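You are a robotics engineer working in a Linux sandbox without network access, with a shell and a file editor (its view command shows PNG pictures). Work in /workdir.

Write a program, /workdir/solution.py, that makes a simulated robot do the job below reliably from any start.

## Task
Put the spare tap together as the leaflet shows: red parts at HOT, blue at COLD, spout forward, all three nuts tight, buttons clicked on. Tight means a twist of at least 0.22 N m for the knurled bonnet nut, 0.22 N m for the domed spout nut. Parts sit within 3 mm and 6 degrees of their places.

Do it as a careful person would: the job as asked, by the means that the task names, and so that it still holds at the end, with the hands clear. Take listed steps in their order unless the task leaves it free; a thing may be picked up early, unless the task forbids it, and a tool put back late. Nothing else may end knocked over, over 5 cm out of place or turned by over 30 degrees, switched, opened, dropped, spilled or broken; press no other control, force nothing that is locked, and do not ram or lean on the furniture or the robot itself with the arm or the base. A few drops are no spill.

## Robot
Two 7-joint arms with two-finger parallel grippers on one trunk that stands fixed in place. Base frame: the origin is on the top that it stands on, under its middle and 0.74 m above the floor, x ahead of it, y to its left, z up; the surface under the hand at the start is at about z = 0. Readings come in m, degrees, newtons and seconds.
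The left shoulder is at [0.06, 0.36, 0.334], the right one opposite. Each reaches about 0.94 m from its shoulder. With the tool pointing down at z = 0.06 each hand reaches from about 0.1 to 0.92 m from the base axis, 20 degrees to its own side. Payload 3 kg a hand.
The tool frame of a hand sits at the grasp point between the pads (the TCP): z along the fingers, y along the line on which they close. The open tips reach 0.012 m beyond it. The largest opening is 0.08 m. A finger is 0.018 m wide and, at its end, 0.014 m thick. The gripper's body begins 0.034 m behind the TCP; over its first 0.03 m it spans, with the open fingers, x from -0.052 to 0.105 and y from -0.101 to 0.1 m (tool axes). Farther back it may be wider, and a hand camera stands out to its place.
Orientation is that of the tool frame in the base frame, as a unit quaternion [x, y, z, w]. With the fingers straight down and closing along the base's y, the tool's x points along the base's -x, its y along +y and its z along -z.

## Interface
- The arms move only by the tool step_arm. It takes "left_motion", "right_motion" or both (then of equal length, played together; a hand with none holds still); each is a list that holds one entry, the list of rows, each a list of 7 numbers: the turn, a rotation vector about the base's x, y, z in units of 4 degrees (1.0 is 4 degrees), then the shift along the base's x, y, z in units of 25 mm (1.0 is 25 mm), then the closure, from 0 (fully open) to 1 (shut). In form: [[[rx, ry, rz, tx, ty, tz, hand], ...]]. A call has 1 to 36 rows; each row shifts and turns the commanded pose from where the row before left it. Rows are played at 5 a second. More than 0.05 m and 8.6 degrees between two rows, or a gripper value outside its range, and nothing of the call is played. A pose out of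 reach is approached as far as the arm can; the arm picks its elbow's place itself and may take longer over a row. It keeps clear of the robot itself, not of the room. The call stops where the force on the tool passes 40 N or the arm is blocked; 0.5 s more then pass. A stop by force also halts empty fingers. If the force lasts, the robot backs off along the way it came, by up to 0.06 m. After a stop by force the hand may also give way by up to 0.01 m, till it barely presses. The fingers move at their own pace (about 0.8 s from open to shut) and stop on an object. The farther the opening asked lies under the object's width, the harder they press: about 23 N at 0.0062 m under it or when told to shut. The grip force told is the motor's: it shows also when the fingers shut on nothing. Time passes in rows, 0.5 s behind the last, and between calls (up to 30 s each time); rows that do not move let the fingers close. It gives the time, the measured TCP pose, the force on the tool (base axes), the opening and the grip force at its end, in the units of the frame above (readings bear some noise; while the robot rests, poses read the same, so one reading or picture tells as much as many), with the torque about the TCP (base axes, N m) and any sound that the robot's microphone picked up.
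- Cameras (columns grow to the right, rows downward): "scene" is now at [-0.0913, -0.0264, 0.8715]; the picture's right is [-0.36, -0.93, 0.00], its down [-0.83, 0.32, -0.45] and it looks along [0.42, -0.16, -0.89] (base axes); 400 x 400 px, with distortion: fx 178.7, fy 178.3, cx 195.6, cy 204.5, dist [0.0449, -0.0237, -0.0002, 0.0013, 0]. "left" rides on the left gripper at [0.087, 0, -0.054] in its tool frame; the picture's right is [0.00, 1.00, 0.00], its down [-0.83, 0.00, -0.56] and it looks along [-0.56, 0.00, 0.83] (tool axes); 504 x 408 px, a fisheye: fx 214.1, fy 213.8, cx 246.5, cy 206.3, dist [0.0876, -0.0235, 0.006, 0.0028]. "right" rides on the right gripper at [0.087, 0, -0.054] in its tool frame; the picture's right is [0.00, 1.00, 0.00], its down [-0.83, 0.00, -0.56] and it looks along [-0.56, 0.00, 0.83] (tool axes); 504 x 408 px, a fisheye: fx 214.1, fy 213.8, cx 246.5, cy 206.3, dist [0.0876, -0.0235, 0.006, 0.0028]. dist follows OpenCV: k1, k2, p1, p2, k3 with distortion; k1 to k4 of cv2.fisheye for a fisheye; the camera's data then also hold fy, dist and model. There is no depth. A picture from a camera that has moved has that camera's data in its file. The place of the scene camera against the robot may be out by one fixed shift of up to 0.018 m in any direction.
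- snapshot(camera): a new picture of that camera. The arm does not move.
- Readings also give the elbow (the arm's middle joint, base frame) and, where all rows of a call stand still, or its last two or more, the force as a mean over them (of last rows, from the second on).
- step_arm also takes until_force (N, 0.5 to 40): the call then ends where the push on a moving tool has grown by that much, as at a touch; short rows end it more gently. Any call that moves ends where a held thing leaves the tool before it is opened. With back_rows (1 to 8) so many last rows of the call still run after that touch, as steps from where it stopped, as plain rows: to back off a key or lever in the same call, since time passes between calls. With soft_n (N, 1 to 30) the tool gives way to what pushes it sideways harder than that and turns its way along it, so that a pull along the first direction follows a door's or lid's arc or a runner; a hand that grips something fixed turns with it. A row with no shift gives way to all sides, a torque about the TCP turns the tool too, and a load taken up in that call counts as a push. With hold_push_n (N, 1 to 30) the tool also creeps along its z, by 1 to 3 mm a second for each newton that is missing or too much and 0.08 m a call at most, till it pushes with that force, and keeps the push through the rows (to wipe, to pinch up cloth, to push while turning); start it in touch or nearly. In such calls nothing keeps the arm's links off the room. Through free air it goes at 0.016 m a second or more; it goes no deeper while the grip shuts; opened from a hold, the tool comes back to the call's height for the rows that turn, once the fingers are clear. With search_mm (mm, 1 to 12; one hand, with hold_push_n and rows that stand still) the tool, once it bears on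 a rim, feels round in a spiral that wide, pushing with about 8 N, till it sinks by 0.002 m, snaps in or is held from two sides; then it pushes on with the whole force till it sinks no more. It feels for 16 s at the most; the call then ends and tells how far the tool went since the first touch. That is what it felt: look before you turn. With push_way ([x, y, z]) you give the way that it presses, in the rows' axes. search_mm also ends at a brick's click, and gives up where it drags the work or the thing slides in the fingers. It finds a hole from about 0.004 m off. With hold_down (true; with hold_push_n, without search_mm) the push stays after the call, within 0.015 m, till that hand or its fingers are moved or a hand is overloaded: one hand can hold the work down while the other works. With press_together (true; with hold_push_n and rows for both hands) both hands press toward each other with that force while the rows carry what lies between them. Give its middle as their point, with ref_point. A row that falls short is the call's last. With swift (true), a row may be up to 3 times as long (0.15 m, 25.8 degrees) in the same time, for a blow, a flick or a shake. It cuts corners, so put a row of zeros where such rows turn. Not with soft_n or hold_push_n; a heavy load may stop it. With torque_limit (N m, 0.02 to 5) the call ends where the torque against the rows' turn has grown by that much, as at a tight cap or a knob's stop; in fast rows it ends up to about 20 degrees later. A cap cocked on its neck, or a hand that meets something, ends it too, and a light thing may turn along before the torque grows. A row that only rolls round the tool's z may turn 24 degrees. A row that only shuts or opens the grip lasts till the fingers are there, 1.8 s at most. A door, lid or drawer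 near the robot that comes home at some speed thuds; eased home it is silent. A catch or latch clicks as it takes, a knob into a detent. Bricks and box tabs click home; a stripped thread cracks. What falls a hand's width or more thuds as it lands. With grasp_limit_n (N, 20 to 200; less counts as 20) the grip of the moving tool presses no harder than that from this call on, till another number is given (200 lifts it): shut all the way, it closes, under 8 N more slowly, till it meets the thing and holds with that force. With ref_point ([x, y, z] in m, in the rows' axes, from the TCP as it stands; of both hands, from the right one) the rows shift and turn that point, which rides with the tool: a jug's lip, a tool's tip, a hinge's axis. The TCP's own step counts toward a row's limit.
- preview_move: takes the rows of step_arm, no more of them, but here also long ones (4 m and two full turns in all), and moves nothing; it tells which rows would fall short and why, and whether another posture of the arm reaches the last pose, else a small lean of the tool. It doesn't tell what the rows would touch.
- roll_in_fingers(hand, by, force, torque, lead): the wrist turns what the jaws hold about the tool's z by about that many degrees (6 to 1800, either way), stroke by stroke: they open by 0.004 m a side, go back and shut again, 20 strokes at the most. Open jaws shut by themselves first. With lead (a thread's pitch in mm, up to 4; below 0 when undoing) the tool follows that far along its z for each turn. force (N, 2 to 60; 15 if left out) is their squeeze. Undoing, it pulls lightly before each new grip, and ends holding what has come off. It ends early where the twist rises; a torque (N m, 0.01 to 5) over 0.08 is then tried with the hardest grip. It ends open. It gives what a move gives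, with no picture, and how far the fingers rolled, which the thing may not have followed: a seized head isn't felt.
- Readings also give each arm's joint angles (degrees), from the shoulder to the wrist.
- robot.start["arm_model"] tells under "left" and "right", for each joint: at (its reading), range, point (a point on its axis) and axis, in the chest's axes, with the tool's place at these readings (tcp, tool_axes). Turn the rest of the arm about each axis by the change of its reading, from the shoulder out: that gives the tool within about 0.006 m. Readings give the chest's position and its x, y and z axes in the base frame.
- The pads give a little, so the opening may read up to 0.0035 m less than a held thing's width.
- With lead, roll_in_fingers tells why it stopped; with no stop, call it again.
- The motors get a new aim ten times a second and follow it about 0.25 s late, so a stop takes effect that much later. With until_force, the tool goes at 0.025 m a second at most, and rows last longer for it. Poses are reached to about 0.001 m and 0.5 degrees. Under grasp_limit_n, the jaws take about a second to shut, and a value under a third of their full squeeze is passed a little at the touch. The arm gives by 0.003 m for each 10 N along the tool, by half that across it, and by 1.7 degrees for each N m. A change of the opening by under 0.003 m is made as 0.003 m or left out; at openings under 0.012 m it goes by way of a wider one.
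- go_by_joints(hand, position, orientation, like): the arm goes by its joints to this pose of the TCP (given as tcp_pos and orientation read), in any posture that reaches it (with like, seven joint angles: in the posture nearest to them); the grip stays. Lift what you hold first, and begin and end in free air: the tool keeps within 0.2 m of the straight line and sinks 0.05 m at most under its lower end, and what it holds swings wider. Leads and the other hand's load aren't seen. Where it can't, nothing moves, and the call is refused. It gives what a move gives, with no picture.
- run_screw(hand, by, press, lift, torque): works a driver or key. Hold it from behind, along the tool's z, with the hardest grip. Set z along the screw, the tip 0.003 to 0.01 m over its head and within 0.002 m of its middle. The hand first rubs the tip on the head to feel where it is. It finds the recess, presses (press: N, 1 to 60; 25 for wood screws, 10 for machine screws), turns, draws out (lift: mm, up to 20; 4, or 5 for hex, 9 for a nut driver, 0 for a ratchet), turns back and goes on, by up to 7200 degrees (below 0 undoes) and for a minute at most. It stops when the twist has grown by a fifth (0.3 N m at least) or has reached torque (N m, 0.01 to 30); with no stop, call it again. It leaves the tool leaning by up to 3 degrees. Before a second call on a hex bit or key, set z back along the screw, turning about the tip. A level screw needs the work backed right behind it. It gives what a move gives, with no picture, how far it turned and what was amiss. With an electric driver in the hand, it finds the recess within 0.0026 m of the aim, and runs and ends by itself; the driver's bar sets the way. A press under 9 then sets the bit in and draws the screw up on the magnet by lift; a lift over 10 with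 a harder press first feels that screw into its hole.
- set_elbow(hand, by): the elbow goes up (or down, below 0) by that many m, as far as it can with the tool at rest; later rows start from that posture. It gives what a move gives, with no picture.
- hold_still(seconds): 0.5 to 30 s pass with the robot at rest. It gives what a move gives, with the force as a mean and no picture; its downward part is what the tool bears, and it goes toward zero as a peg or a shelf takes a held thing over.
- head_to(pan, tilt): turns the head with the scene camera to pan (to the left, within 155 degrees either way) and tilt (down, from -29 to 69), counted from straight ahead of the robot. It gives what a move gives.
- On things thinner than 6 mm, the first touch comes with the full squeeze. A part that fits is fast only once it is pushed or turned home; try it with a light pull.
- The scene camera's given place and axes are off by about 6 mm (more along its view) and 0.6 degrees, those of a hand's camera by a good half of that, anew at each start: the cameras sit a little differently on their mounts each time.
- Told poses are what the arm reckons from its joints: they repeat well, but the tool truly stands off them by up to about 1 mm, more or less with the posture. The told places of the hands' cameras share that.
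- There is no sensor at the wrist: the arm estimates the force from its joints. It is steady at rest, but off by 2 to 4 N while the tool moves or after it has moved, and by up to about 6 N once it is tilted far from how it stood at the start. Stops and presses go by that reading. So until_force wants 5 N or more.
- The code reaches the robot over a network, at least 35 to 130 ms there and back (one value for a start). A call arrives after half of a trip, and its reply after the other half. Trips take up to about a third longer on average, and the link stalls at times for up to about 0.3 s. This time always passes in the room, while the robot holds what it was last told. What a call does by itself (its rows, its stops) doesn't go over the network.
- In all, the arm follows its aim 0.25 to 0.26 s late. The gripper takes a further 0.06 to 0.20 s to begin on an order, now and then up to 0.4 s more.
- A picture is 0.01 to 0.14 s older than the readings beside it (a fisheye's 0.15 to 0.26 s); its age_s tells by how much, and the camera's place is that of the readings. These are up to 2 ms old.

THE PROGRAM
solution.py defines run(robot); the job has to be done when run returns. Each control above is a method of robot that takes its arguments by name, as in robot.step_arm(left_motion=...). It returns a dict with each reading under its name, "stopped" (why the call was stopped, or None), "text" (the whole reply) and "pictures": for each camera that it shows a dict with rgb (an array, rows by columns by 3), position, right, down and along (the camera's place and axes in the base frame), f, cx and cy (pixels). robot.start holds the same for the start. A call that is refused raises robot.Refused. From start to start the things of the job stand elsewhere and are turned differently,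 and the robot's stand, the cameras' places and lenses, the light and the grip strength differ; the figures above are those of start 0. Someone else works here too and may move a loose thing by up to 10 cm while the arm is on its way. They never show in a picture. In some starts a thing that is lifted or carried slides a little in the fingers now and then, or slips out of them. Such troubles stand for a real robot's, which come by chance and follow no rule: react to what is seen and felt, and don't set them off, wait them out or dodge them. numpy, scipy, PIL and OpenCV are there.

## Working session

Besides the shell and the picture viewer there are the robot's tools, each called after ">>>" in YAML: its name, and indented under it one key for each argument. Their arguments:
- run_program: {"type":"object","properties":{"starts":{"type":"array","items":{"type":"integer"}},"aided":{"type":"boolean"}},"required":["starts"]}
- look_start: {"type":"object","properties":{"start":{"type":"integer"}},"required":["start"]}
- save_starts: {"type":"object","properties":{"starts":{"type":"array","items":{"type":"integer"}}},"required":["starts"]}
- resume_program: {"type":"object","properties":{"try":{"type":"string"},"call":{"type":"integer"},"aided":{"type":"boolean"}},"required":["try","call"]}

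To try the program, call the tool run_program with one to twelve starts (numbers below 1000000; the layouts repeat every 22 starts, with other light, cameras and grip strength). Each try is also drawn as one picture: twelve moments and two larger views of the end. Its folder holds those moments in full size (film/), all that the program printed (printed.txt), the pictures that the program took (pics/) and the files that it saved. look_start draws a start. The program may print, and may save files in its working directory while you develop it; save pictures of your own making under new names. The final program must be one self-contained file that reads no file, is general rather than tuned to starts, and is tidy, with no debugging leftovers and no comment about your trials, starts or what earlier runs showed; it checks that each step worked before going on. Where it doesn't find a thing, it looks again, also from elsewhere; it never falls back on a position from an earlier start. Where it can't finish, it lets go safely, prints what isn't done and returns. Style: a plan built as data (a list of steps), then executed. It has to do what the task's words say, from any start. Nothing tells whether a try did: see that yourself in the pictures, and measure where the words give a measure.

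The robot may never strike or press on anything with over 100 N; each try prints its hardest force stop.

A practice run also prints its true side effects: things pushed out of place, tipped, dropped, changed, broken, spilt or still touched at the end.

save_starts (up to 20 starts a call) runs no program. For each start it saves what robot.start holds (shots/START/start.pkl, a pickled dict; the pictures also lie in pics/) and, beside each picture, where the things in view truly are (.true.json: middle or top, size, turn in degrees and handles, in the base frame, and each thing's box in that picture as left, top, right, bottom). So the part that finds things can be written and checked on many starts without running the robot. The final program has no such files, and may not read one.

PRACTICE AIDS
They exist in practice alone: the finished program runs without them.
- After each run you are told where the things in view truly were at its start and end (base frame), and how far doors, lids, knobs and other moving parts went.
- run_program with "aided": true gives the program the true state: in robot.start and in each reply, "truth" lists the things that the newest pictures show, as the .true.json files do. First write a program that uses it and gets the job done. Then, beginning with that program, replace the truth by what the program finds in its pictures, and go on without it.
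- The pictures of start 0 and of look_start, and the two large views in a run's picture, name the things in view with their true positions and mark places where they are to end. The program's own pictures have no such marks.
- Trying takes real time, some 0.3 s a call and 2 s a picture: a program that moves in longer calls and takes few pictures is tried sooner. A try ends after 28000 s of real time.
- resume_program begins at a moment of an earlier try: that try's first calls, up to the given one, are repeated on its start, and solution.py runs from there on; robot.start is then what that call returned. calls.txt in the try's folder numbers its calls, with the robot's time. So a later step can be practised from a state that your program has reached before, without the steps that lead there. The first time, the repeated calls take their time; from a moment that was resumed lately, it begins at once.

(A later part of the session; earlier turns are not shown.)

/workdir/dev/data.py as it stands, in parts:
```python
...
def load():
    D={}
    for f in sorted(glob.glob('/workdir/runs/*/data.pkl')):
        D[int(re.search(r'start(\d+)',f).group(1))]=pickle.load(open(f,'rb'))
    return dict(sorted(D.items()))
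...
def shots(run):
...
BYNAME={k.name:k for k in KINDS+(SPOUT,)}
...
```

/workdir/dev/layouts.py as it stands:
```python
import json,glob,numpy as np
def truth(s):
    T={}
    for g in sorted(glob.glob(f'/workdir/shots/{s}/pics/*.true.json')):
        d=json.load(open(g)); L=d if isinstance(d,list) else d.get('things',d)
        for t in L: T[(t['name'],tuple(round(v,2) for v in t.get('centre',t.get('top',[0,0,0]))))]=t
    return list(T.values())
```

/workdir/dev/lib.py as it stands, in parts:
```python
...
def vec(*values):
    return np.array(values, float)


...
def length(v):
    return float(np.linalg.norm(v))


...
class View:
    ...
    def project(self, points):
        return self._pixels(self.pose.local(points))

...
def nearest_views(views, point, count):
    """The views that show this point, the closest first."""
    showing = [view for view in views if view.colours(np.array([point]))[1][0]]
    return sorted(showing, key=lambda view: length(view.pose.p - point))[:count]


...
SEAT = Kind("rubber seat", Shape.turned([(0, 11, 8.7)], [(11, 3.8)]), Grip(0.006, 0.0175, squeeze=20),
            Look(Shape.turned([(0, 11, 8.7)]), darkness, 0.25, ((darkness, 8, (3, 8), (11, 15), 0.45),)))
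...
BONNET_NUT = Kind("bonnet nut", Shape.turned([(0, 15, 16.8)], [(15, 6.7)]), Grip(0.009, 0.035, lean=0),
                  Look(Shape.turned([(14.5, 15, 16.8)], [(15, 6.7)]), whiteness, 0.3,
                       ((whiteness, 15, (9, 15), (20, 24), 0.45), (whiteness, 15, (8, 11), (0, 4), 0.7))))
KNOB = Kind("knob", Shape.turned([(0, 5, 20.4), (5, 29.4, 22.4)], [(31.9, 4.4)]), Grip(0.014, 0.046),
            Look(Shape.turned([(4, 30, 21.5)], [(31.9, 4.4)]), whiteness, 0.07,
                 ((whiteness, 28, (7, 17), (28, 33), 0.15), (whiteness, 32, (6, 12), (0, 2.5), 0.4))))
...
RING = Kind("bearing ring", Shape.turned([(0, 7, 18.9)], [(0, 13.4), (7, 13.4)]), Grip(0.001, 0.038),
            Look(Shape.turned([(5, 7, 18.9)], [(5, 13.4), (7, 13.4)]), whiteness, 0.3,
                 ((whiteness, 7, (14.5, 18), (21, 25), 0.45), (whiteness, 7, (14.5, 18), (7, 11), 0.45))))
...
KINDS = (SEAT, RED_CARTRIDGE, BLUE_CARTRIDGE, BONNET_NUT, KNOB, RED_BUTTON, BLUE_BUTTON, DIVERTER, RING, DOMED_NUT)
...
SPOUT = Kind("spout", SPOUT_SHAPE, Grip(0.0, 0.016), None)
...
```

>>> run_program:
  starts: [0,8,11,12,13,14]
  aided: true

```text
start 0: the program ran to its end; ended at 197 s after 119 calls; force stops 0; side effects: none; picture: runs/037_start0/film.png
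truly, at the start (base frame, m): rubber valve seat middle [0.482, -0.047, 0.006], turned -71.0 degrees; red cartridge middle [0.293, 0.118, 0.03], turned 88.0 degrees; acrylic knob middle [0.337, -0.109, 0.016], turned 72.0 degrees; rubber valve seat middle [0.202, -0.261, 0.006], turned -80.0 degrees; blue cartridge middle [0.215, -0.056, 0.03], turned -138.0 degrees; acrylic knob middle [0.472, 0.009, 0.016], turned -86.0 degrees; spray diverter middle [0.31, 0.028, 0.017], turned 42.0 degrees; nylon bearing ring middle [0.333, -0.32, 0.004], turned -1.0 degrees; nylon bearing ring middle [0.274, -0.253, 0.004], turned -93.0 degrees; swivel spout middle [0.271, -0.47, 0.026], turned 159.0 degrees; knurled bonnet nut middle [0.137, 0.041, 0.008], turned 160.0 degrees; red index button middle [0.346, -0.222, 0.005], turned -19.0 degrees; knurled bonnet nut middle [0.39, 0.072, 0.008], turned 140.0 degrees; blue index button middle [0.285, -0.308, 0.005], turned -122.0 degrees; domed spout nut middle [0.508, 0.1, 0.013], turned -67.0 degrees; spout rest middle [0.324, -0.441, 0.023], turned -95.0 degrees
truly, at the end (base frame, m): rubber valve seat middle [0.482, -0.047, 0.006], turned -71.0 degrees; red cartridge middle [0.293, 0.118, 0.03], turned 88.0 degrees; acrylic knob middle [0.337, -0.109, 0.016], turned 72.0 degrees; rubber valve seat middle [0.202, -0.261, 0.006], turned -80.0 degrees; blue cartridge middle [0.215, -0.056, 0.03], turned -138.0 degrees; acrylic knob middle [0.472, 0.009, 0.016], turned -86.0 degrees; spray diverter middle [0.31, 0.028, 0.017], turned 42.0 degrees; nylon bearing ring middle [0.333, -0.32, 0.004], turned -1.0 degrees; nylon bearing ring middle [0.274, -0.253, 0.004], turned -93.0 degrees; swivel spout middle [0.271, -0.47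, 0.026], turned 159.0 degrees; knurled bonnet nut middle [0.137, 0.041, 0.008], turned 160.0 degrees; red index button middle [0.346, -0.222, 0.005], turned -19.0 degrees; knurled bonnet nut middle [0.39, 0.072, 0.008], turned 140.0 degrees; blue index button middle [0.285, -0.308, 0.005], turned -122.0 degrees; domed spout nut middle [0.508, 0.1, 0.013], turned -67.0 degrees; motor stator middle [0.34, 0.333, 0.015], turned -90.0 degrees

start 8: the program ran to its end; ended at 195 s after 117 calls; force stops 0; side effects: none; picture: runs/037_start8/film.png
truly, at the start (base frame, m): rubber valve seat middle [0.501, -0.313, 0.006], turned 126.0 degrees; red cartridge middle [0.103, 0.109, 0.03], turned -172.0 degrees; acrylic knob middle [0.29, 0.224, 0.016], turned -84.0 degrees; rubber valve seat middle [0.196, -0.295, 0.006], turned -162.0 degrees; blue cartridge middle [0.218, 0.132, 0.03], turned 32.0 degrees; acrylic knob middle [0.551, 0.167, 0.016], turned 78.0 degrees; spray diverter middle [0.195, -0.136, 0.017], turned -71.0 degrees; nylon bearing ring middle [0.301, -0.179, 0.004], turned -119.0 degrees; nylon bearing ring middle [0.178, -0.074, 0.004], turned 88.0 degrees; swivel spout middle [0.346, -0.378, 0.025], turned -152.0 degrees; knurled bonnet nut middle [0.319, 0.015, 0.008], turned 4.0 degrees; red index button middle [0.265, -0.259, 0.005], turned -24.0 degrees; knurled bonnet nut middle [0.318, 0.131, 0.008], turned -89.0 degrees; blue index button middle [0.335, -0.253, 0.005], turned 29.0 degrees; domed spout nut middle [0.407, 0.073, 0.013], turned -124.0 degrees; tap leaflet middle [0.633, -0.103, 0.133], turned -90.0 degrees
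truly, at the end (base frame, m): rubber valve seat middle [0.501, -0.313, 0.006], turned 126.0 degrees; acrylic knob middle [0.29, 0.224, 0.016], turned -84.0 degrees; acrylic knob middle [0.551, 0.167, 0.016], turned 78.0 degrees; nylon bearing ring middle [0.301, -0.179, 0.004], turned -119.0 degrees; nylon bearing ring middle [0.178, -0.074, 0.004], turned 88.0 degrees; swivel spout middle [0.346, -0.378, 0.025], turned -152.0 degrees; knurled bonnet nut middle [0.319, 0.015, 0.008], turned 4.0 degrees; red index button middle [0.265, -0.259, 0.005], turned -24.0 degrees; knurled bonnet nut middle [0.318, 0.131, 0.008], turned -89.0 degrees; blue index button middle [0.335, -0.253, 0.005], turned 29.0 degrees; domed spout nut middle [0.407, 0.073, 0.013], turned -124.0 degrees; pump leaflet middle [0.629, -0.727, 0.133], turned -90.0 degrees; spout rest middle [0.353, -0.395, 0.023], turned -90.0 degrees; can opener shell middle [0.31, 0.608, 0.054], turned -90.0 degrees; tap leaflet middle [0.633, -0.103, 0.133], turned -90.0 degrees; shaft holder middle [0.31, 0.855, 0.01], turned -90.0 degrees

start 11: the program ran to its end; ended at 244 s after 141 calls; force stops 0; side effects: none; picture: runs/037_start11/film.png
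truly, at the start (base frame, m): rubber valve seat middle [0.434, -0.147, 0.006], turned -47.0 degrees; red cartridge middle [0.156, -0.242, 0.03], turned -147.0 degrees; acrylic knob middle [0.342, -0.374, 0.016], turned -34.0 degrees; rubber valve seat middle [0.305, -0.247, 0.006], turned 49.0 degrees; blue cartridge middle [0.132, -0.188, 0.03], turned -69.0 degrees; acrylic knob middle [0.536, -0.096, 0.016], turned 73.0 degrees; spray diverter middle [0.391, -0.225, 0.017], turned 127.0 degrees; nylon bearing ring middle [0.19, -0.463, 0.004], turned -129.0 degrees; nylon bearing ring middle [0.364, -0.512, 0.004], turned -110.0 degrees; swivel spout middle [0.243, -0.549, 0.016], turned 96.0 degrees; knurled bonnet nut middle [0.278, -0.146, 0.008], turned 12.0 degrees; red index button middle [0.271, -0.496, 0.005], turned 12.0 degrees; knurled bonnet nut middle [0.203, -0.081, 0.008], turned -50.0 degrees; blue index button middle [0.296, -0.554, 0.005], turned -151.0 degrees; domed spout nut middle [0.426, 0.013, 0.013], turned -149.0 degrees; tap leaflet middle [0.6, -0.396, 0.133], turned -87.0 degrees
truly, at the end (base frame, m): rubber valve seat middle [0.434, -0.147, 0.006], turned -47.0 degrees; acrylic knob middle [0.342, -0.374, 0.016], turned -34.0 degrees; rubber valve seat middle [0.305, -0.247, 0.006], turned 49.0 degrees; acrylic knob middle [0.536, -0.096, 0.016], turned 73.0 degrees; spray diverter middle [0.391, -0.225, 0.017], turned 127.0 degrees; nylon bearing ring middle [0.19, -0.463, 0.004], turned -129.0 degrees; nylon bearing ring middle [0.364, -0.512, 0.004], turned -110.0 degrees; swivel spout middle [0.243, -0.549, 0.016], turned 96.0 degrees; knurled bonnet nut middle [0.278, -0.146, 0.008], turned 12.0 degrees; red index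 button middle [0.271, -0.496, 0.005], turned 12.0 degrees; knurled bonnet nut middle [0.203, -0.081, 0.008], turned -50.0 degrees; blue index button middle [0.296, -0.554, 0.005], turned -151.0 degrees; domed spout nut middle [0.426, 0.013, 0.013], turned -149.0 degrees; spout rest middle [0.317, -0.642, 0.023], turned -89.0 degrees; tap leaflet middle [0.6, -0.396, 0.133], turned -87.0 degrees; shaft holder middle [0.31, 0.605, 0.01], turned -90.0 degrees

start 12: the program ran to its end; ended at 230 s after 138 calls; force stops 0; side effects: none; picture: runs/037_start12/film.png
truly, at the start (base frame, m): acrylic knob middle [0.353, 0.063, 0.016], turned 80.0 degrees; rubber valve seat middle [0.248, 0.076, 0.006], turned 95.0 degrees; blue cartridge middle [0.185, -0.185, 0.03], turned -1.0 degrees; acrylic knob middle [0.425, 0.009, 0.016], turned -100.0 degrees; spray diverter middle [0.48, -0.002, 0.017], turned -171.0 degrees; nylon bearing ring middle [0.325, -0.076, 0.004], turned 149.0 degrees; nylon bearing ring middle [0.32, -0.169, 0.004], turned 138.0 degrees; swivel spout middle [0.37, -0.397, 0.032], turned -67.0 degrees; knurled bonnet nut middle [0.153, -0.03, 0.008], turned 54.0 degrees; red index button middle [0.322, -0.241, 0.005], turned -66.0 degrees; knurled bonnet nut middle [0.363, 0.191, 0.008], turned 46.0 degrees; blue index button middle [0.364, -0.306, 0.005], turned -70.0 degrees; domed spout nut middle [0.479, 0.119, 0.013], turned 144.0 degrees; tap leaflet middle [0.629, -0.2, 0.133], turned -90.0 degrees; can opener leaflet middle [0.629, 0.39, 0.133], turned -90.0 degrees; micro switch block middle [0.435, 0.27, 0.012], turned -90.0 degrees
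truly, at the end (base frame, m): rubber valve seat middle [0.151, 0.02, 0.006], turned 167.0 degrees; red cartridge middle [0.092, -0.011, 0.03], turned -11.0 degrees; acrylic knob middle [0.353, 0.063, 0.016], turned 80.0 degrees; rubber valve seat middle [0.248, 0.076, 0.006], turned 95.0 degrees; blue cartridge middle [0.185, -0.185, 0.03], turned -1.0 degrees; acrylic knob middle [0.425, 0.009, 0.016], turned -100.0 degrees; spray diverter middle [0.48, -0.002, 0.017], turned -171.0 degrees; nylon bearing ring middle [0.325, -0.076, 0.004], turned 149.0 degrees; nylon bearing ring middle [0.32, -0.169, 0.004], turned 138.0 degrees; swivel spout middle [0.37, -0.397, 0.032], turned -67.0 degrees; knurled bonnet nut middle [0.153, -0.03, 0.008], turned 54.0 degrees; red index button middle [0.322, -0.241, 0.005], turned -66.0 degrees; knurled bonnet nut middle [0.363, 0.191, 0.008], turned 46.0 degrees; blue index button middle [0.364, -0.306, 0.005], turned -70.0 degrees; domed spout nut middle [0.479, 0.119, 0.013], turned 144.0 degrees; bearing bridge middle [0.34, 0.25, 0.004], turned -90.0 degrees

start 13: the program ran to its end; ended at 241 s after 151 calls; force stops 0; side effects: none; picture: runs/037_start13/film.png
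truly, at the start (base frame, m): rubber valve seat middle [0.469, 0.042, 0.006], turned 37.0 degrees; red cartridge middle [0.146, -0.22, 0.03], turned -28.0 degrees; acrylic knob middle [0.392, 0.036, 0.016], turned -90.0 degrees; blue cartridge middle [0.169, 0.026, 0.03], turned 51.0 degrees; acrylic knob middle [0.234, 0.074, 0.016], turned 110.0 degrees; spray diverter middle [0.341, -0.022, 0.017], turned -141.0 degrees; nylon bearing ring middle [0.139, -0.039, 0.004], turned -77.0 degrees; nylon bearing ring middle [0.203, -0.208, 0.004], turned 71.0 degrees; swivel spout middle [0.233, -0.406, 0.027], turned -9.0 degrees; knurled bonnet nut middle [0.115, 0.086, 0.008], turned -7.0 degrees; red index button middle [0.337, -0.299, 0.005], turned -4.0 degrees; knurled bonnet nut middle [0.309, 0.042, 0.008], turned -34.0 degrees; blue index button middle [0.379, -0.284, 0.005], turned 66.0 degrees; domed spout nut middle [0.505, 0.097, 0.013], turned 119.0 degrees; tap leaflet middle [0.625, -0.187, 0.133], turned -90.0 degrees; spout rest middle [0.288, -0.432, 0.023], turned -92.0 degrees
truly, at the end (base frame, m): rubber valve seat middle [0.469, 0.042, 0.006], turned 37.0 degrees; red cartridge middle [0.146, -0.22, 0.03], turned -28.0 degrees; acrylic knob middle [0.392, 0.036, 0.016], turned -90.0 degrees; blue cartridge middle [0.169, 0.026, 0.03], turned 51.0 degrees; acrylic knob middle [0.234, 0.074, 0.016], turned 110.0 degrees; spray diverter middle [0.341, -0.022, 0.017], turned -141.0 degrees; nylon bearing ring middle [0.139, -0.039, 0.004], turned -77.0 degrees; nylon bearing ring middle [0.203, -0.208, 0.004], turned 71.0 degrees; swivel spout middle [0.233, -0.406, 0.027], turned -9.0 degrees; knurled bonnet nut middle [0.115, 0.086,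 0.008], turned -7.0 degrees; red index button middle [0.337, -0.299, 0.005], turned -4.0 degrees; knurled bonnet nut middle [0.309, 0.042, 0.008], turned -34.0 degrees; blue index button middle [0.379, -0.284, 0.005], turned 66.0 degrees; domed spout nut middle [0.505, 0.097, 0.013], turned 119.0 degrees; brass spacer middle [0.24, 0.36, 0.01], turned -90.0 degrees; brass spacer middle [0.24, 0.31, 0.01], turned -90.0 degrees

start 14: the program ran to its end; ended at 226 s after 140 calls; force stops 0; side effects: none; picture: runs/037_start14/film.png
truly, at the start (base frame, m): rubber valve seat middle [0.623, -0.014, 0.006], turned -40.0 degrees; red cartridge middle [0.492, -0.211, 0.03], turned 74.0 degrees; acrylic knob middle [0.06, -0.171, 0.016], turned -80.0 degrees; rubber valve seat middle [0.255, -0.436, 0.006], turned 92.0 degrees; blue cartridge middle [0.329, -0.28, 0.03], turned 168.0 degrees; acrylic knob middle [0.437, -0.082, 0.016], turned -107.0 degrees; spray diverter middle [0.445, 0.024, 0.017], turned 23.0 degrees; nylon bearing ring middle [0.198, -0.342, 0.004], turned 49.0 degrees; nylon bearing ring middle [0.33, -0.201, 0.004], turned -53.0 degrees; swivel spout middle [0.318, -0.575, 0.033], turned -34.0 degrees; knurled bonnet nut middle [0.247, -0.041, 0.008], turned -95.0 degrees; red index button middle [0.351, -0.411, 0.005], turned -176.0 degrees; knurled bonnet nut middle [0.323, -0.026, 0.008], turned -100.0 degrees; blue index button middle [0.263, -0.33, 0.005], turned 152.0 degrees; domed spout nut middle [0.355, -0.123, 0.013], turned -168.0 degrees; spout rest middle [0.371, -0.528, 0.023], turned -87.0 degrees
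truly, at the end (base frame, m): rubber valve seat middle [0.623, -0.014, 0.006], turned -40.0 degrees; red cartridge middle [0.492, -0.211, 0.03], turned 74.0 degrees; acrylic knob middle [0.06, -0.171, 0.016], turned -80.0 degrees; rubber valve seat middle [0.255, -0.436, 0.006], turned 92.0 degrees; blue cartridge middle [0.329, -0.28, 0.03], turned 168.0 degrees; acrylic knob middle [0.437, -0.082, 0.016], turned -107.0 degrees; spray diverter middle [0.445, 0.024, 0.017], turned 23.0 degrees; nylon bearing ring middle [0.198, -0.342, 0.004], turned 49.0 degrees; nylon bearing ring middle [0.33, -0.201, 0.004], turned -53.0 degrees; swivel spout middle [0.318, -0.575, 0.033], turned -34.0 degrees; knurled bonnet nut middle [0.247, -0.041, 0.008], turned -95.0 degrees; red index button middle [0.351, -0.411, 0.005], turned -176.0 degrees; knurled bonnet nut middle [0.323, -0.026, 0.008], turned -100.0 degrees; blue index button middle [0.263, -0.33, 0.005], turned 152.0 degrees; domed spout nut middle [0.355, -0.123, 0.013], turned -168.0 degrees; pump leaflet middle [0.629, -0.877, 0.133], turned -90.0 degrees
```

>>> run_program:
  starts: [15,16,17,18,19,10]
  aided: true

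```text
start 15: the program ran to its end; ended at 283 s after 170 calls; force stops 0; side effects: none; picture: runs/038_start15/film.png
truly, at the start (base frame, m): red cartridge middle [0.321, 0.242, 0.03], turned -8.0 degrees; acrylic knob middle [0.41, 0.117, 0.016], turned -165.0 degrees; rubber valve seat middle [0.383, 0.26, 0.006], turned -36.0 degrees; blue cartridge middle [0.307, -0.006, 0.03], turned -42.0 degrees; acrylic knob middle [0.505, 0.114, 0.016], turned 115.0 degrees; spray diverter middle [0.39, 0.039, 0.017], turned 79.0 degrees; nylon bearing ring middle [0.286, -0.114, 0.004], turned -130.0 degrees; nylon bearing ring middle [0.099, -0.183, 0.004], turned 163.0 degrees; swivel spout middle [0.274, -0.421, 0.033], turned -2.0 degrees; knurled bonnet nut middle [0.155, 0.208, 0.008], turned -159.0 degrees; knurled bonnet nut middle [0.239, 0.142, 0.008], turned -100.0 degrees; domed spout nut middle [0.295, 0.061, 0.013], turned -65.0 degrees; tap leaflet middle [0.56, -0.161, 0.133], turned -85.0 degrees; can opener leaflet middle [0.579, 0.44, 0.133], turned -90.0 degrees; micro switch block middle [0.385, 0.32, 0.012], turned -90.0 degrees; blue cooling fan middle [0.385, 0.4, 0.006], turned -90.0 degrees
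truly, at the end (base frame, m): rubber valve seat middle [0.119, 0.001, 0.006], turned 47.0 degrees; red cartridge middle [0.321, 0.242, 0.03], turned -8.0 degrees; nylon bearing ring middle [0.099, -0.183, 0.004], turned 163.0 degrees; swivel spout middle [0.274, -0.421, 0.033], turned -2.0 degrees; knurled bonnet nut middle [0.155, 0.208, 0.008], turned -159.0 degrees; knurled bonnet nut middle [0.239, 0.142, 0.008], turned -100.0 degrees; domed spout nut middle [0.295, 0.061, 0.013], turned -65.0 degrees; motor stator middle [0.29, 0.383, 0.015], turned -90.0 degrees; brass spacer middle [0.19, 0.36, 0.01], turned -90.0 degrees; bearing bridge middle [0.29, 0.3, 0.004], turned -90.0 degrees; knurled thumb nut middle [0.19, 0.31, 0.005], turned -90.0 degrees; brass spacer middle [0.19, 0.41, 0.01], turned -90.0 degrees; knurled thumb nut middle [0.19, 0.26, 0.005], turned -90.0 degrees; micro switch block middle [0.385, 0.32, 0.012], turned -90.0 degrees; blue cooling fan middle [0.385, 0.4, 0.006], turned -90.0 degrees; can opener shell middle [0.26, 0.608, 0.054], turned -90.0 degrees

start 16: the program ran to its end; ended at 216 s after 130 calls; force stops 0; side effects: none; picture: runs/038_start16/film.png
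truly, at the start (base frame, m): rubber valve seat middle [0.267, 0.134, 0.006], turned 150.0 degrees; acrylic knob middle [0.145, -0.16, 0.016], turned -108.0 degrees; rubber valve seat middle [0.276, 0.026, 0.006], turned -20.0 degrees; blue cartridge middle [0.316, 0.242, 0.03], turned 133.0 degrees; acrylic knob middle [0.353, 0.047, 0.016], turned 96.0 degrees; spray diverter middle [0.379, 0.12, 0.017], turned 12.0 degrees; nylon bearing ring middle [0.191, -0.242, 0.004], turned 140.0 degrees; nylon bearing ring middle [0.224, -0.151, 0.004], turned 158.0 degrees; swivel spout middle [0.388, -0.324, 0.036], turned 131.0 degrees; knurled bonnet nut middle [0.095, 0.061, 0.008], turned -90.0 degrees; red index button middle [0.257, -0.225, 0.005], turned -45.0 degrees; knurled bonnet nut middle [0.347, 0.167, 0.008], turned 82.0 degrees; blue index button middle [0.298, -0.155, 0.005], turned -149.0 degrees; domed spout nut middle [0.51, 0.168, 0.013], turned 9.0 degrees; tap leaflet middle [0.579, -0.15, 0.133], turned -90.0 degrees; can opener leaflet middle [0.579, 0.44, 0.133], turned -90.0 degrees
truly, at the end (base frame, m): rubber valve seat middle [0.267, 0.134, 0.006], turned 150.0 degrees; acrylic knob middle [0.145, -0.16, 0.016], turned -108.0 degrees; rubber valve seat middle [0.276, 0.026, 0.006], turned -20.0 degrees; blue cartridge middle [0.316, 0.242, 0.03], turned 133.0 degrees; acrylic knob middle [0.353, 0.047, 0.016], turned 96.0 degrees; spray diverter middle [0.379, 0.12, 0.017], turned 12.0 degrees; nylon bearing ring middle [0.191, -0.242, 0.004], turned 140.0 degrees; nylon bearing ring middle [0.224, -0.151, 0.004], turned 158.0 degrees; swivel spout middle [0.388, -0.324, 0.036], turned 131.0 degrees; knurled bonnet nut middle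 [0.095, 0.061, 0.008], turned -90.0 degrees; red index button middle [0.257, -0.225, 0.005], turned -45.0 degrees; knurled bonnet nut middle [0.347, 0.167, 0.008], turned 82.0 degrees; blue index button middle [0.298, -0.155, 0.005], turned -149.0 degrees; domed spout nut middle [0.51, 0.168, 0.013], turned 9.0 degrees; pump leaflet middle [0.579, -0.727, 0.133], turned -90.0 degrees; spout rest middle [0.303, -0.395, 0.023], turned -90.0 degrees

start 17: the program ran to its end; ended at 208 s after 123 calls; force stops 0; side effects: none; picture: runs/038_start17/film.png
truly, at the start (base frame, m): rubber valve seat middle [0.281, 0.051, 0.006], turned 156.0 degrees; acrylic knob middle [0.226, -0.197, 0.016], turned 94.0 degrees; rubber valve seat middle [0.506, 0.175, 0.006], turned -154.0 degrees; blue cartridge middle [0.214, 0.217, 0.03], turned 163.0 degrees; acrylic knob middle [0.375, 0.118, 0.016], turned 114.0 degrees; spray diverter middle [0.176, 0.096, 0.017], turned 128.0 degrees; nylon bearing ring middle [0.107, -0.237, 0.004], turned 3.0 degrees; nylon bearing ring middle [0.261, -0.099, 0.004], turned 76.0 degrees; swivel spout middle [0.278, -0.357, 0.032], turned -29.0 degrees; knurled bonnet nut middle [0.3, 0.165, 0.008], turned 50.0 degrees; red index button middle [0.306, -0.165, 0.005], turned -55.0 degrees; knurled bonnet nut middle [0.34, 0.039, 0.008], turned -114.0 degrees; blue index button middle [0.3, -0.269, 0.005], turned -175.0 degrees; domed spout nut middle [0.576, 0.112, 0.013], turned 1.0 degrees; tap leaflet middle [0.564, -0.156, 0.133], turned -87.0 degrees; can opener leaflet middle [0.579, 0.44, 0.133], turned -90.0 degrees
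truly, at the end (base frame, m): rubber valve seat middle [0.281, 0.051, 0.006], turned 156.0 degrees; red cartridge middle [0.086, 0.064, 0.03], turned 103.0 degrees; acrylic knob middle [0.226, -0.197, 0.016], turned 94.0 degrees; rubber valve seat middle [0.506, 0.175, 0.006], turned -154.0 degrees; blue cartridge middle [0.214, 0.217, 0.03], turned 163.0 degrees; acrylic knob middle [0.375, 0.118, 0.016], turned 114.0 degrees; spray diverter middle [0.176, 0.096, 0.017], turned 128.0 degrees; nylon bearing ring middle [0.107, -0.237, 0.004], turned 3.0 degrees; nylon bearing ring middle [0.261, -0.099, 0.004], turned 76.0 degrees; swivel spout middle [0.278, -0.357, 0.032], turned -29.0 degrees; knurled bonnet nut middle [0.3, 0.165, 0.008], turned 50.0 degrees; red index button middle [0.306, -0.165, 0.005], turned -55.0 degrees; knurled bonnet nut middle [0.34, 0.039, 0.008], turned -114.0 degrees; blue index button middle [0.3, -0.269, 0.005], turned -175.0 degrees; domed spout nut middle [0.576, 0.112, 0.013], turned 1.0 degrees; cartridge holder middle [0.2, -0.02, 0.007], turned -90.0 degrees

start 18: the program ran to its end; ended at 266 s after 136 calls; force stops 0; side effects: none; picture: runs/038_start18/film.png
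truly, at the start (base frame, m): rubber valve seat middle [0.278, -0.308, 0.006], turned -13.0 degrees; red cartridge middle [0.355, -0.183, 0.03], turned 156.0 degrees; acrylic knob middle [0.344, -0.025, 0.016], turned -88.0 degrees; rubber valve seat middle [0.14, -0.154, 0.006], turned 135.0 degrees; blue cartridge middle [0.143, 0.028, 0.03], turned -38.0 degrees; acrylic knob middle [0.341, 0.107, 0.016], turned -140.0 degrees; spray diverter middle [0.49, -0.343, 0.017], turned 16.0 degrees; nylon bearing ring middle [0.256, -0.202, 0.004], turned 125.0 degrees; nylon bearing ring middle [0.173, -0.362, 0.004], turned 154.0 degrees; swivel spout middle [0.324, -0.376, 0.024], turned 84.0 degrees; knurled bonnet nut middle [0.123, 0.112, 0.008], turned 109.0 degrees; red index button middle [0.32, -0.251, 0.005], turned -48.0 degrees; knurled bonnet nut middle [0.198, 0.077, 0.008], turned 111.0 degrees; blue index button middle [0.317, -0.303, 0.005], turned 170.0 degrees; domed spout nut middle [0.415, 0.117, 0.013], turned 177.0 degrees; tap leaflet middle [0.629, -0.2, 0.133], turned -90.0 degrees
truly, at the end (base frame, m): rubber valve seat middle [0.278, -0.308, 0.006], turned -13.0 degrees; red cartridge middle [0.355, -0.183, 0.03], turned 156.0 degrees; acrylic knob middle [0.344, -0.025, 0.016], turned -88.0 degrees; blue cartridge middle [0.143, 0.028, 0.03], turned -38.0 degrees; acrylic knob middle [0.341, 0.107, 0.016], turned -140.0 degrees; spray diverter middle [0.49, -0.343, 0.017], turned 16.0 degrees; nylon bearing ring middle [0.256, -0.202, 0.004], turned 125.0 degrees; nylon bearing ring middle [0.173, -0.362, 0.004], turned 154.0 degrees; swivel spout middle [0.324, -0.376, 0.024], turned 84.0 degrees; knurled bonnet nut middle [0.123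, 0.112, 0.008], turned 109.0 degrees; red index button middle [0.32, -0.251, 0.005], turned -48.0 degrees; knurled bonnet nut middle [0.198, 0.077, 0.008], turned 111.0 degrees; blue index button middle [0.317, -0.303, 0.005], turned 170.0 degrees; domed spout nut middle [0.415, 0.117, 0.013], turned 177.0 degrees; brass spacer middle [0.24, 0.36, 0.01], turned -90.0 degrees; brass spacer middle [0.24, 0.31, 0.01], turned -90.0 degrees

start 19: the program ran to its end; ended at 187 s after 107 calls; force stops 0; side effects: none; picture: runs/038_start19/film.png
truly, at the start (base frame, m): rubber valve seat middle [0.259, -0.278, 0.006], turned 63.0 degrees; red cartridge middle [0.305, -0.297, 0.03], turned 140.0 degrees; acrylic knob middle [0.352, -0.083, 0.016], turned -117.0 degrees; rubber valve seat middle [0.412, 0.119, 0.006], turned -18.0 degrees; blue cartridge middle [0.277, 0.07, 0.03], turned -117.0 degrees; acrylic knob middle [0.483, 0.05, 0.016], turned 7.0 degrees; spray diverter middle [0.336, -0.208, 0.017], turned -30.0 degrees; nylon bearing ring middle [0.228, -0.375, 0.004], turned -91.0 degrees; nylon bearing ring middle [0.172, -0.191, 0.004], turned -79.0 degrees; swivel spout middle [0.3, -0.524, 0.03], turned 124.0 degrees; knurled bonnet nut middle [0.114, 0.016, 0.008], turned 119.0 degrees; red index button middle [0.346, -0.253, 0.005], turned -92.0 degrees; knurled bonnet nut middle [0.335, 0.0, 0.008], turned -62.0 degrees; blue index button middle [0.354, -0.397, 0.005], turned 91.0 degrees; domed spout nut middle [0.559, 0.021, 0.013], turned -14.0 degrees; tap leaflet middle [0.611, -0.248, 0.133], turned -93.0 degrees
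truly, at the end (base frame, m): rubber valve seat middle [0.259, -0.278, 0.006], turned 63.0 degrees; red cartridge middle [0.305, -0.297, 0.03], turned 140.0 degrees; acrylic knob middle [0.352, -0.083, 0.016], turned -117.0 degrees; rubber valve seat middle [0.412, 0.119, 0.006], turned -18.0 degrees; blue cartridge middle [0.277, 0.07, 0.03], turned -117.0 degrees; acrylic knob middle [0.483, 0.05, 0.016], turned 7.0 degrees; spray diverter middle [0.336, -0.208, 0.017], turned -30.0 degrees; nylon bearing ring middle [0.228, -0.375, 0.004], turned -91.0 degrees; nylon bearing ring middle [0.172, -0.191, 0.004], turned -79.0 degrees; swivel spout middle [0.3, -0.524, 0.03], turned 124.0 degrees; knurled bonnet nut middle [0.114, 0.016, 0.008], turned 119.0 degrees; red index button middle [0.346, -0.253, 0.005], turned -92.0 degrees; knurled bonnet nut middle [0.335, 0.0, 0.008], turned -62.0 degrees; blue index button middle [0.354, -0.397, 0.005], turned 91.0 degrees; domed spout nut middle [0.559, 0.021, 0.013], turned -14.0 degrees; spout rest middle [0.353, -0.495, 0.023], turned -90.0 degrees

start 10: the program ran to its end; ended at 223 s after 128 calls; force stops 0; side effects: none; picture: runs/038_start10/film.png
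truly, at the start (base frame, m): rubber valve seat middle [0.445, -0.007, 0.006], turned 133.0 degrees; red cartridge middle [0.291, -0.215, 0.03], turned 122.0 degrees; acrylic knob middle [0.326, -0.052, 0.016], turned -61.0 degrees; rubber valve seat middle [0.291, -0.324, 0.006], turned 58.0 degrees; blue cartridge middle [0.311, 0.168, 0.03], turned 94.0 degrees; acrylic knob middle [0.215, -0.216, 0.016], turned 112.0 degrees; spray diverter middle [0.47, 0.108, 0.017], turned 38.0 degrees; nylon bearing ring middle [0.195, -0.377, 0.004], turned 180.0 degrees; nylon bearing ring middle [0.223, -0.299, 0.004], turned 22.0 degrees; swivel spout middle [0.344, -0.345, 0.016], turned -97.0 degrees; knurled bonnet nut middle [0.059, -0.124, 0.008], turned 117.0 degrees; red index button middle [0.332, -0.148, 0.005], turned 145.0 degrees; knurled bonnet nut middle [0.272, 0.08, 0.008], turned 20.0 degrees; blue index button middle [0.342, -0.277, 0.005], turned -83.0 degrees; domed spout nut middle [0.362, 0.057, 0.013], turned 135.0 degrees; tap leaflet middle [0.632, -0.236, 0.133], turned -89.0 degrees
truly, at the end (base frame, m): rubber valve seat middle [0.445, -0.007, 0.006], turned 133.0 degrees; red cartridge middle [0.291, -0.215, 0.03], turned 122.0 degrees; acrylic knob middle [0.326, -0.052, 0.016], turned -61.0 degrees; blue cartridge middle [0.311, 0.168, 0.03], turned 94.0 degrees; acrylic knob middle [0.215, -0.216, 0.016], turned 112.0 degrees; spray diverter middle [0.47, 0.108, 0.017], turned 38.0 degrees; nylon bearing ring middle [0.195, -0.377, 0.004], turned 180.0 degrees; nylon bearing ring middle [0.223, -0.299, 0.004], turned 22.0 degrees; swivel spout middle [0.344, -0.345, 0.016], turned -97.0 degrees; knurled bonnet nut middle [0.059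, -0.124, 0.008], turned 117.0 degrees; red index button middle [0.332, -0.148, 0.005], turned 145.0 degrees; knurled bonnet nut middle [0.272, 0.08, 0.008], turned 20.0 degrees; domed spout nut middle [0.362, 0.057, 0.013], turned 135.0 degrees; spout rest middle [0.347, -0.446, 0.023], turned -89.0 degrees; pump leaflet middle [0.629, -0.778, 0.133], turned -90.0 degrees; motor rotor middle [0.31, 0.757, 0.046], turned -90.0 degrees
```

```bash
cd /workdir; ls runs/029_start9 runs/026_start1 | tr '\n' ' '
cd dev; cat > ds.py <<'P'
from data import *
import layouts
RUN={s:f'034_start{s}' for s in range(2,8)}; RUN.update({s:f'037_start{s}' for s in (0,8,11,12,13,14)}); RUN.update({s:f'038_start{s}' for s in (15,16,17,18,19,10)}); RUN[1]='026_start1'; RUN[9]='029_start9'
KEY = dict(zip(KINDS + (SPOUT,), ['rubber valve seat', 'red cart', 'blue cart', 'bonnet', 'acrylic knob', 'red index', 'blue index', 'diverter', 'bearing ring', 'domed', 'swivel spout']))
def pics(run):
    out=[]; f=open(f'/workdir/runs/{run}/shots.pkl','rb')
    while True:
        try: out.append(pickle.load(f))
        except EOFError: return out
def truth(s):
    T={}
    for t in layouts.truth(s)+[t for c in pics(RUN[s]) if c['tag'] in('sweep','round_the_tap') for t in c['truth']]:
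        T[(t['name'],round(t['centre'][0],2),round(t['centre'][1],2))]=t
    return list(T.values())
def state(s,k=0): return pickle.load(open(f'/workdir/runs/{RUN[s]}/state{k}.pkl','rb'))
def survey(s): return [v for v in shots(RUN[s]) if v.tag in('sweep','round_the_tap','survey') and v.step is None]
def whatis(T,p,r=0.012):
    t=min(T,key=lambda t:length(vec(*t['centre'][:2])-p[:2])); d=length(vec(*t['centre'][:2])-p[:2])
    return (t['name'] if d<r else None),d
P
python - <<'P'
from ds import *
for s in range(20):
    try: st=state(s)
    except Exception as e: print(s,e); continue
    T=truth(s); tap=st['tap'][0]; out=[]
    for n,p,R,sc in st['loose']:
        if n=='spout': out.append('spout%.2f'%sc); continue
        nm,d=whatis(T,p); ok=nm and KEY[BYNAME[n]] in nm
        if not ok: out.append(f'F:{n.split()[-1]}{sc:.2f}({p[0]*1000:.0f},{p[1]*1000:.0f} d{length(p-tap)*100:.0f} {nm and nm[-10:]})')
        elif sc<0.7: out.append(f'{n.split()[-1]}{sc:.2f}')
    for k in KINDS:
        need=2 if k in(SEAT,BONNET_NUT,KNOB,RING) else 1
        have=sum(1 for n,p,R,sc in st['loose'] if n==k.name and KEY[k] in (whatis(T,p)[0] or ''))
        if have<need: out.append('MISS '+k.name)
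    print(s,(tap[:2]*1000).round(),' '.join(out))
P
```

```text
runs/026_start1: calls.log calls.txt film film.png pics printed.txt shots.pkl solution.py state0.pkl state1.pkl state10.pkl state11.pkl state12.pkl state2.pkl state3.pkl state4.pkl state5.pkl state6.pkl state7.pkl state8.pkl state9.pkl  runs/029_start9: calls.log pics printed.txt shots.pkl solution.py 0 [ 440. -200.] spout0.13 seat0.64 F:seat0.49(340,357 d57 None) F:nut0.35(319,330 d54 None) F:seat0.33(545,-565 d38 None) F:diverter0.31(240,205 d45  thumb nut) F:nut0.31(362,330 d54 None) MISS diverter
1 [ 440. -200.] spout0.31 diverter0.57 F:seat0.41(333,-494 d31 None) F:seat0.38(341,356 d56 None) F:diverter0.34(240,362 d60 None) F:nut0.32(318,331 d55 None)
2 [ 440. -200.] spout0.26 button0.70 F:seat0.49(343,354 d56 None) F:seat0.46(291,-495 d33 None) diverter0.45 F:diverter0.37(243,360 d59 None) F:button0.34(426,344 d54 None) F:diverter0.34(240,206 d45  thumb nut) F:nut0.33(320,331 d54 None) F:nut0.31(361,330 d54 None) F:ring1.00(328,-28 d21 None) MISS bearing ring
3 [ 440. -200.] spout0.23 seat0.66 diverter0.50 F:seat0.50(341,356 d56 None) seat0.48 F:seat0.43(545,-565 d38 None) F:diverter0.37(241,361 d60 ass spacer) F:diverter0.34(238,309 d55 ass spacer) F:nut0.32(361,330 d54 None) F:nut0.31(319,330 d54 None) F:ring1.00(280,-604 d43 None) F:ring1.00(328,-108 d15 None) MISS bearing ring
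4 [ 441. -149.] spout0.26 diverter0.49 F:diverter0.38(242,359 d55 None) F:seat0.31(375,-431 d29 None) F:seat0.31(546,-512 d38 None) F:nut0.31(361,380 d54 None) F:ring1.00(313,196 d37 None) MISS bearing ring
5 [ 390. -150.] spout0.18 diverter0.60 F:seat0.41(150,133 d37 None) F:seat0.32(268,-406 d28 None) F:nut0.31(311,379 d54 None)
6 [ 441. -150.] spout0.25 diverter0.63 button0.61 button0.56 F:seat0.33(545,-513 d38 None)
7 [ 439. -199.] spout0.20 diverter0.67 button0.64 F:seat0.43(341,355 d56 None) F:seat0.36(543,-564 d38 None) F:diverter0.35(238,209 d46  thumb nut) F:nut0.33(360,331 d54 None) F:nut0.33(318,331 d54 None) F:ring1.00(328,-28 d20 None) F:ring1.00(312,-572 d39 None) MISS bearing ring
8 [ 440. -150.] spout0.18 diverter0.57 F:seat0.39(543,-514 d38 None) F:seat0.32(413,-441 d29 None) F:diverter0.32(243,359 d55 None)
9 [Errno 2] No such file or directory: '/workdir/runs/029_start9/state0.pkl'
10 [ 439. -200.] spout0.24 diverter0.50 F:seat0.46(343,354 d56 None) F:seat0.37(544,-562 d38 None) F:diverter0.35(243,361 d59 None) F:button0.30(438,337 d54 None) MISS rubber seat
11 [ 439. -400.] spout0.44 button0.63 diverter0.54 F:nut0.39(536,-776 d39 None) knob0.39 F:seat0.38(340,153 d56 None) F:seat0.36(416,-601 d20 None) MISS blue button
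12 [ 439. -200.] spout0.26 seat0.68 F:seat0.52(340,357 d57 None) diverter0.49 F:nut0.35(361,331 d54 None) F:nut0.34(319,330 d54 None) F:seat0.34(543,-564 d38 None) F:button0.31(438,338 d54 None)
13 [ 440. -200.] spout0.13 F:seat0.55(341,355 d56 None) diverter0.53 button0.49 F:diverter0.37(242,360 d59 None) F:nut0.34(319,330 d54 None) F:nut0.34(362,330 d54 None) F:diverter0.30(241,205 d45  thumb nut)
14 [ 441. -301.] spout0.16 cartridge0.68 knob0.58 F:seat0.40(339,257 d57 None) F:seat0.38(545,-664 d38 None) F:nut0.34(269,345 d67 None) F:nut0.33(350,346 d65 None) MISS rubber seat MISS diverter
15 [ 390. -150.] spout0.24 diverter0.56 F:diverter0.43(194,357 d54 None) F:seat0.39(495,-514 d38 None) F:seat0.38(298,-444 d31 None) F:nut0.37(311,380 d54 None)
16 [ 389. -150.] spout0.25 diverter0.58 F:seat0.42(380,318 d47 itch block) F:seat0.38(494,-513 d38 None) F:nut0.34(313,378 d53 None)
17 [ 390. -150.] nut0.68 knob0.64 diverter0.41 F:diverter0.35(191,361 d55 None) F:nut0.32(311,380 d54 None) MISS blue button
18 [ 440. -200.] spout0.23 cartridge0.66 F:seat0.48(341,355 d56 None) diverter0.45 F:diverter0.39(241,360 d59 None) F:seat0.34(544,-563 d38 None) F:nut0.34(360,331 d54 None) F:nut0.34(318,331 d54 None) F:button0.30(424,344 d54 None)
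19 [ 440. -249.] spout0.10 diverter0.59 F:seat0.42(548,-616 d38 None) F:seat0.35(337,308 d57 None) F:diverter0.35(238,207 d50 None) F:nut0.32(360,281 d54 None) F:nut0.31(318,280 d54 None)
```

```bash
cd /workdir/dev; cat > t31.py <<'P'
from ds import *
def crop(v,p,half=22,scale=3):
    c=v.project(p); M=np.array([[scale,0,(half-c[0])*scale],[0,scale,(half-c[1])*scale]],float)
    return cv2.warpAffine(v.rgb,M,(2*half*scale,2*half*scale),flags=cv2.INTER_CUBIC).clip(0,255).astype(np.uint8)[::-1,::-1]
if __name__=='__main__':
  rows=[]
  for s,key,p in ((0,'diverter',None),(14,'diverter',None),(17,'diverter',None),(14,'seat',(0.623,-0.014,0.006)),(3,'seat',(.495,-.181,.006)),(13,'x',(.341,.355,.006)),(11,'knob',(.536,-.096,.016))):
    V=shots(RUN[s]); T=truth(s)
    p=vec(*(p or [t for t in T if key in t['name']][0]['centre']))
    S=nearest_views([v for v in V if v.step is None and not v.tag.startswith('insp')],p,5); I=nearest_views([v for v in V if v.tag.startswith('insp')],p,3)
    blank=np.zeros((132,132,3),np.uint8)
    rows.append(np.hstack(([crop(v,p) for v in S]+[blank]*5)[:5]+([crop(v,p) for v in I]+[blank]*3)[:3]))
  cv2.imwrite('/tmp/a.png',np.vstack(rows)[...,::-1])
P
python t31.py
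```

```text
(no output)
```

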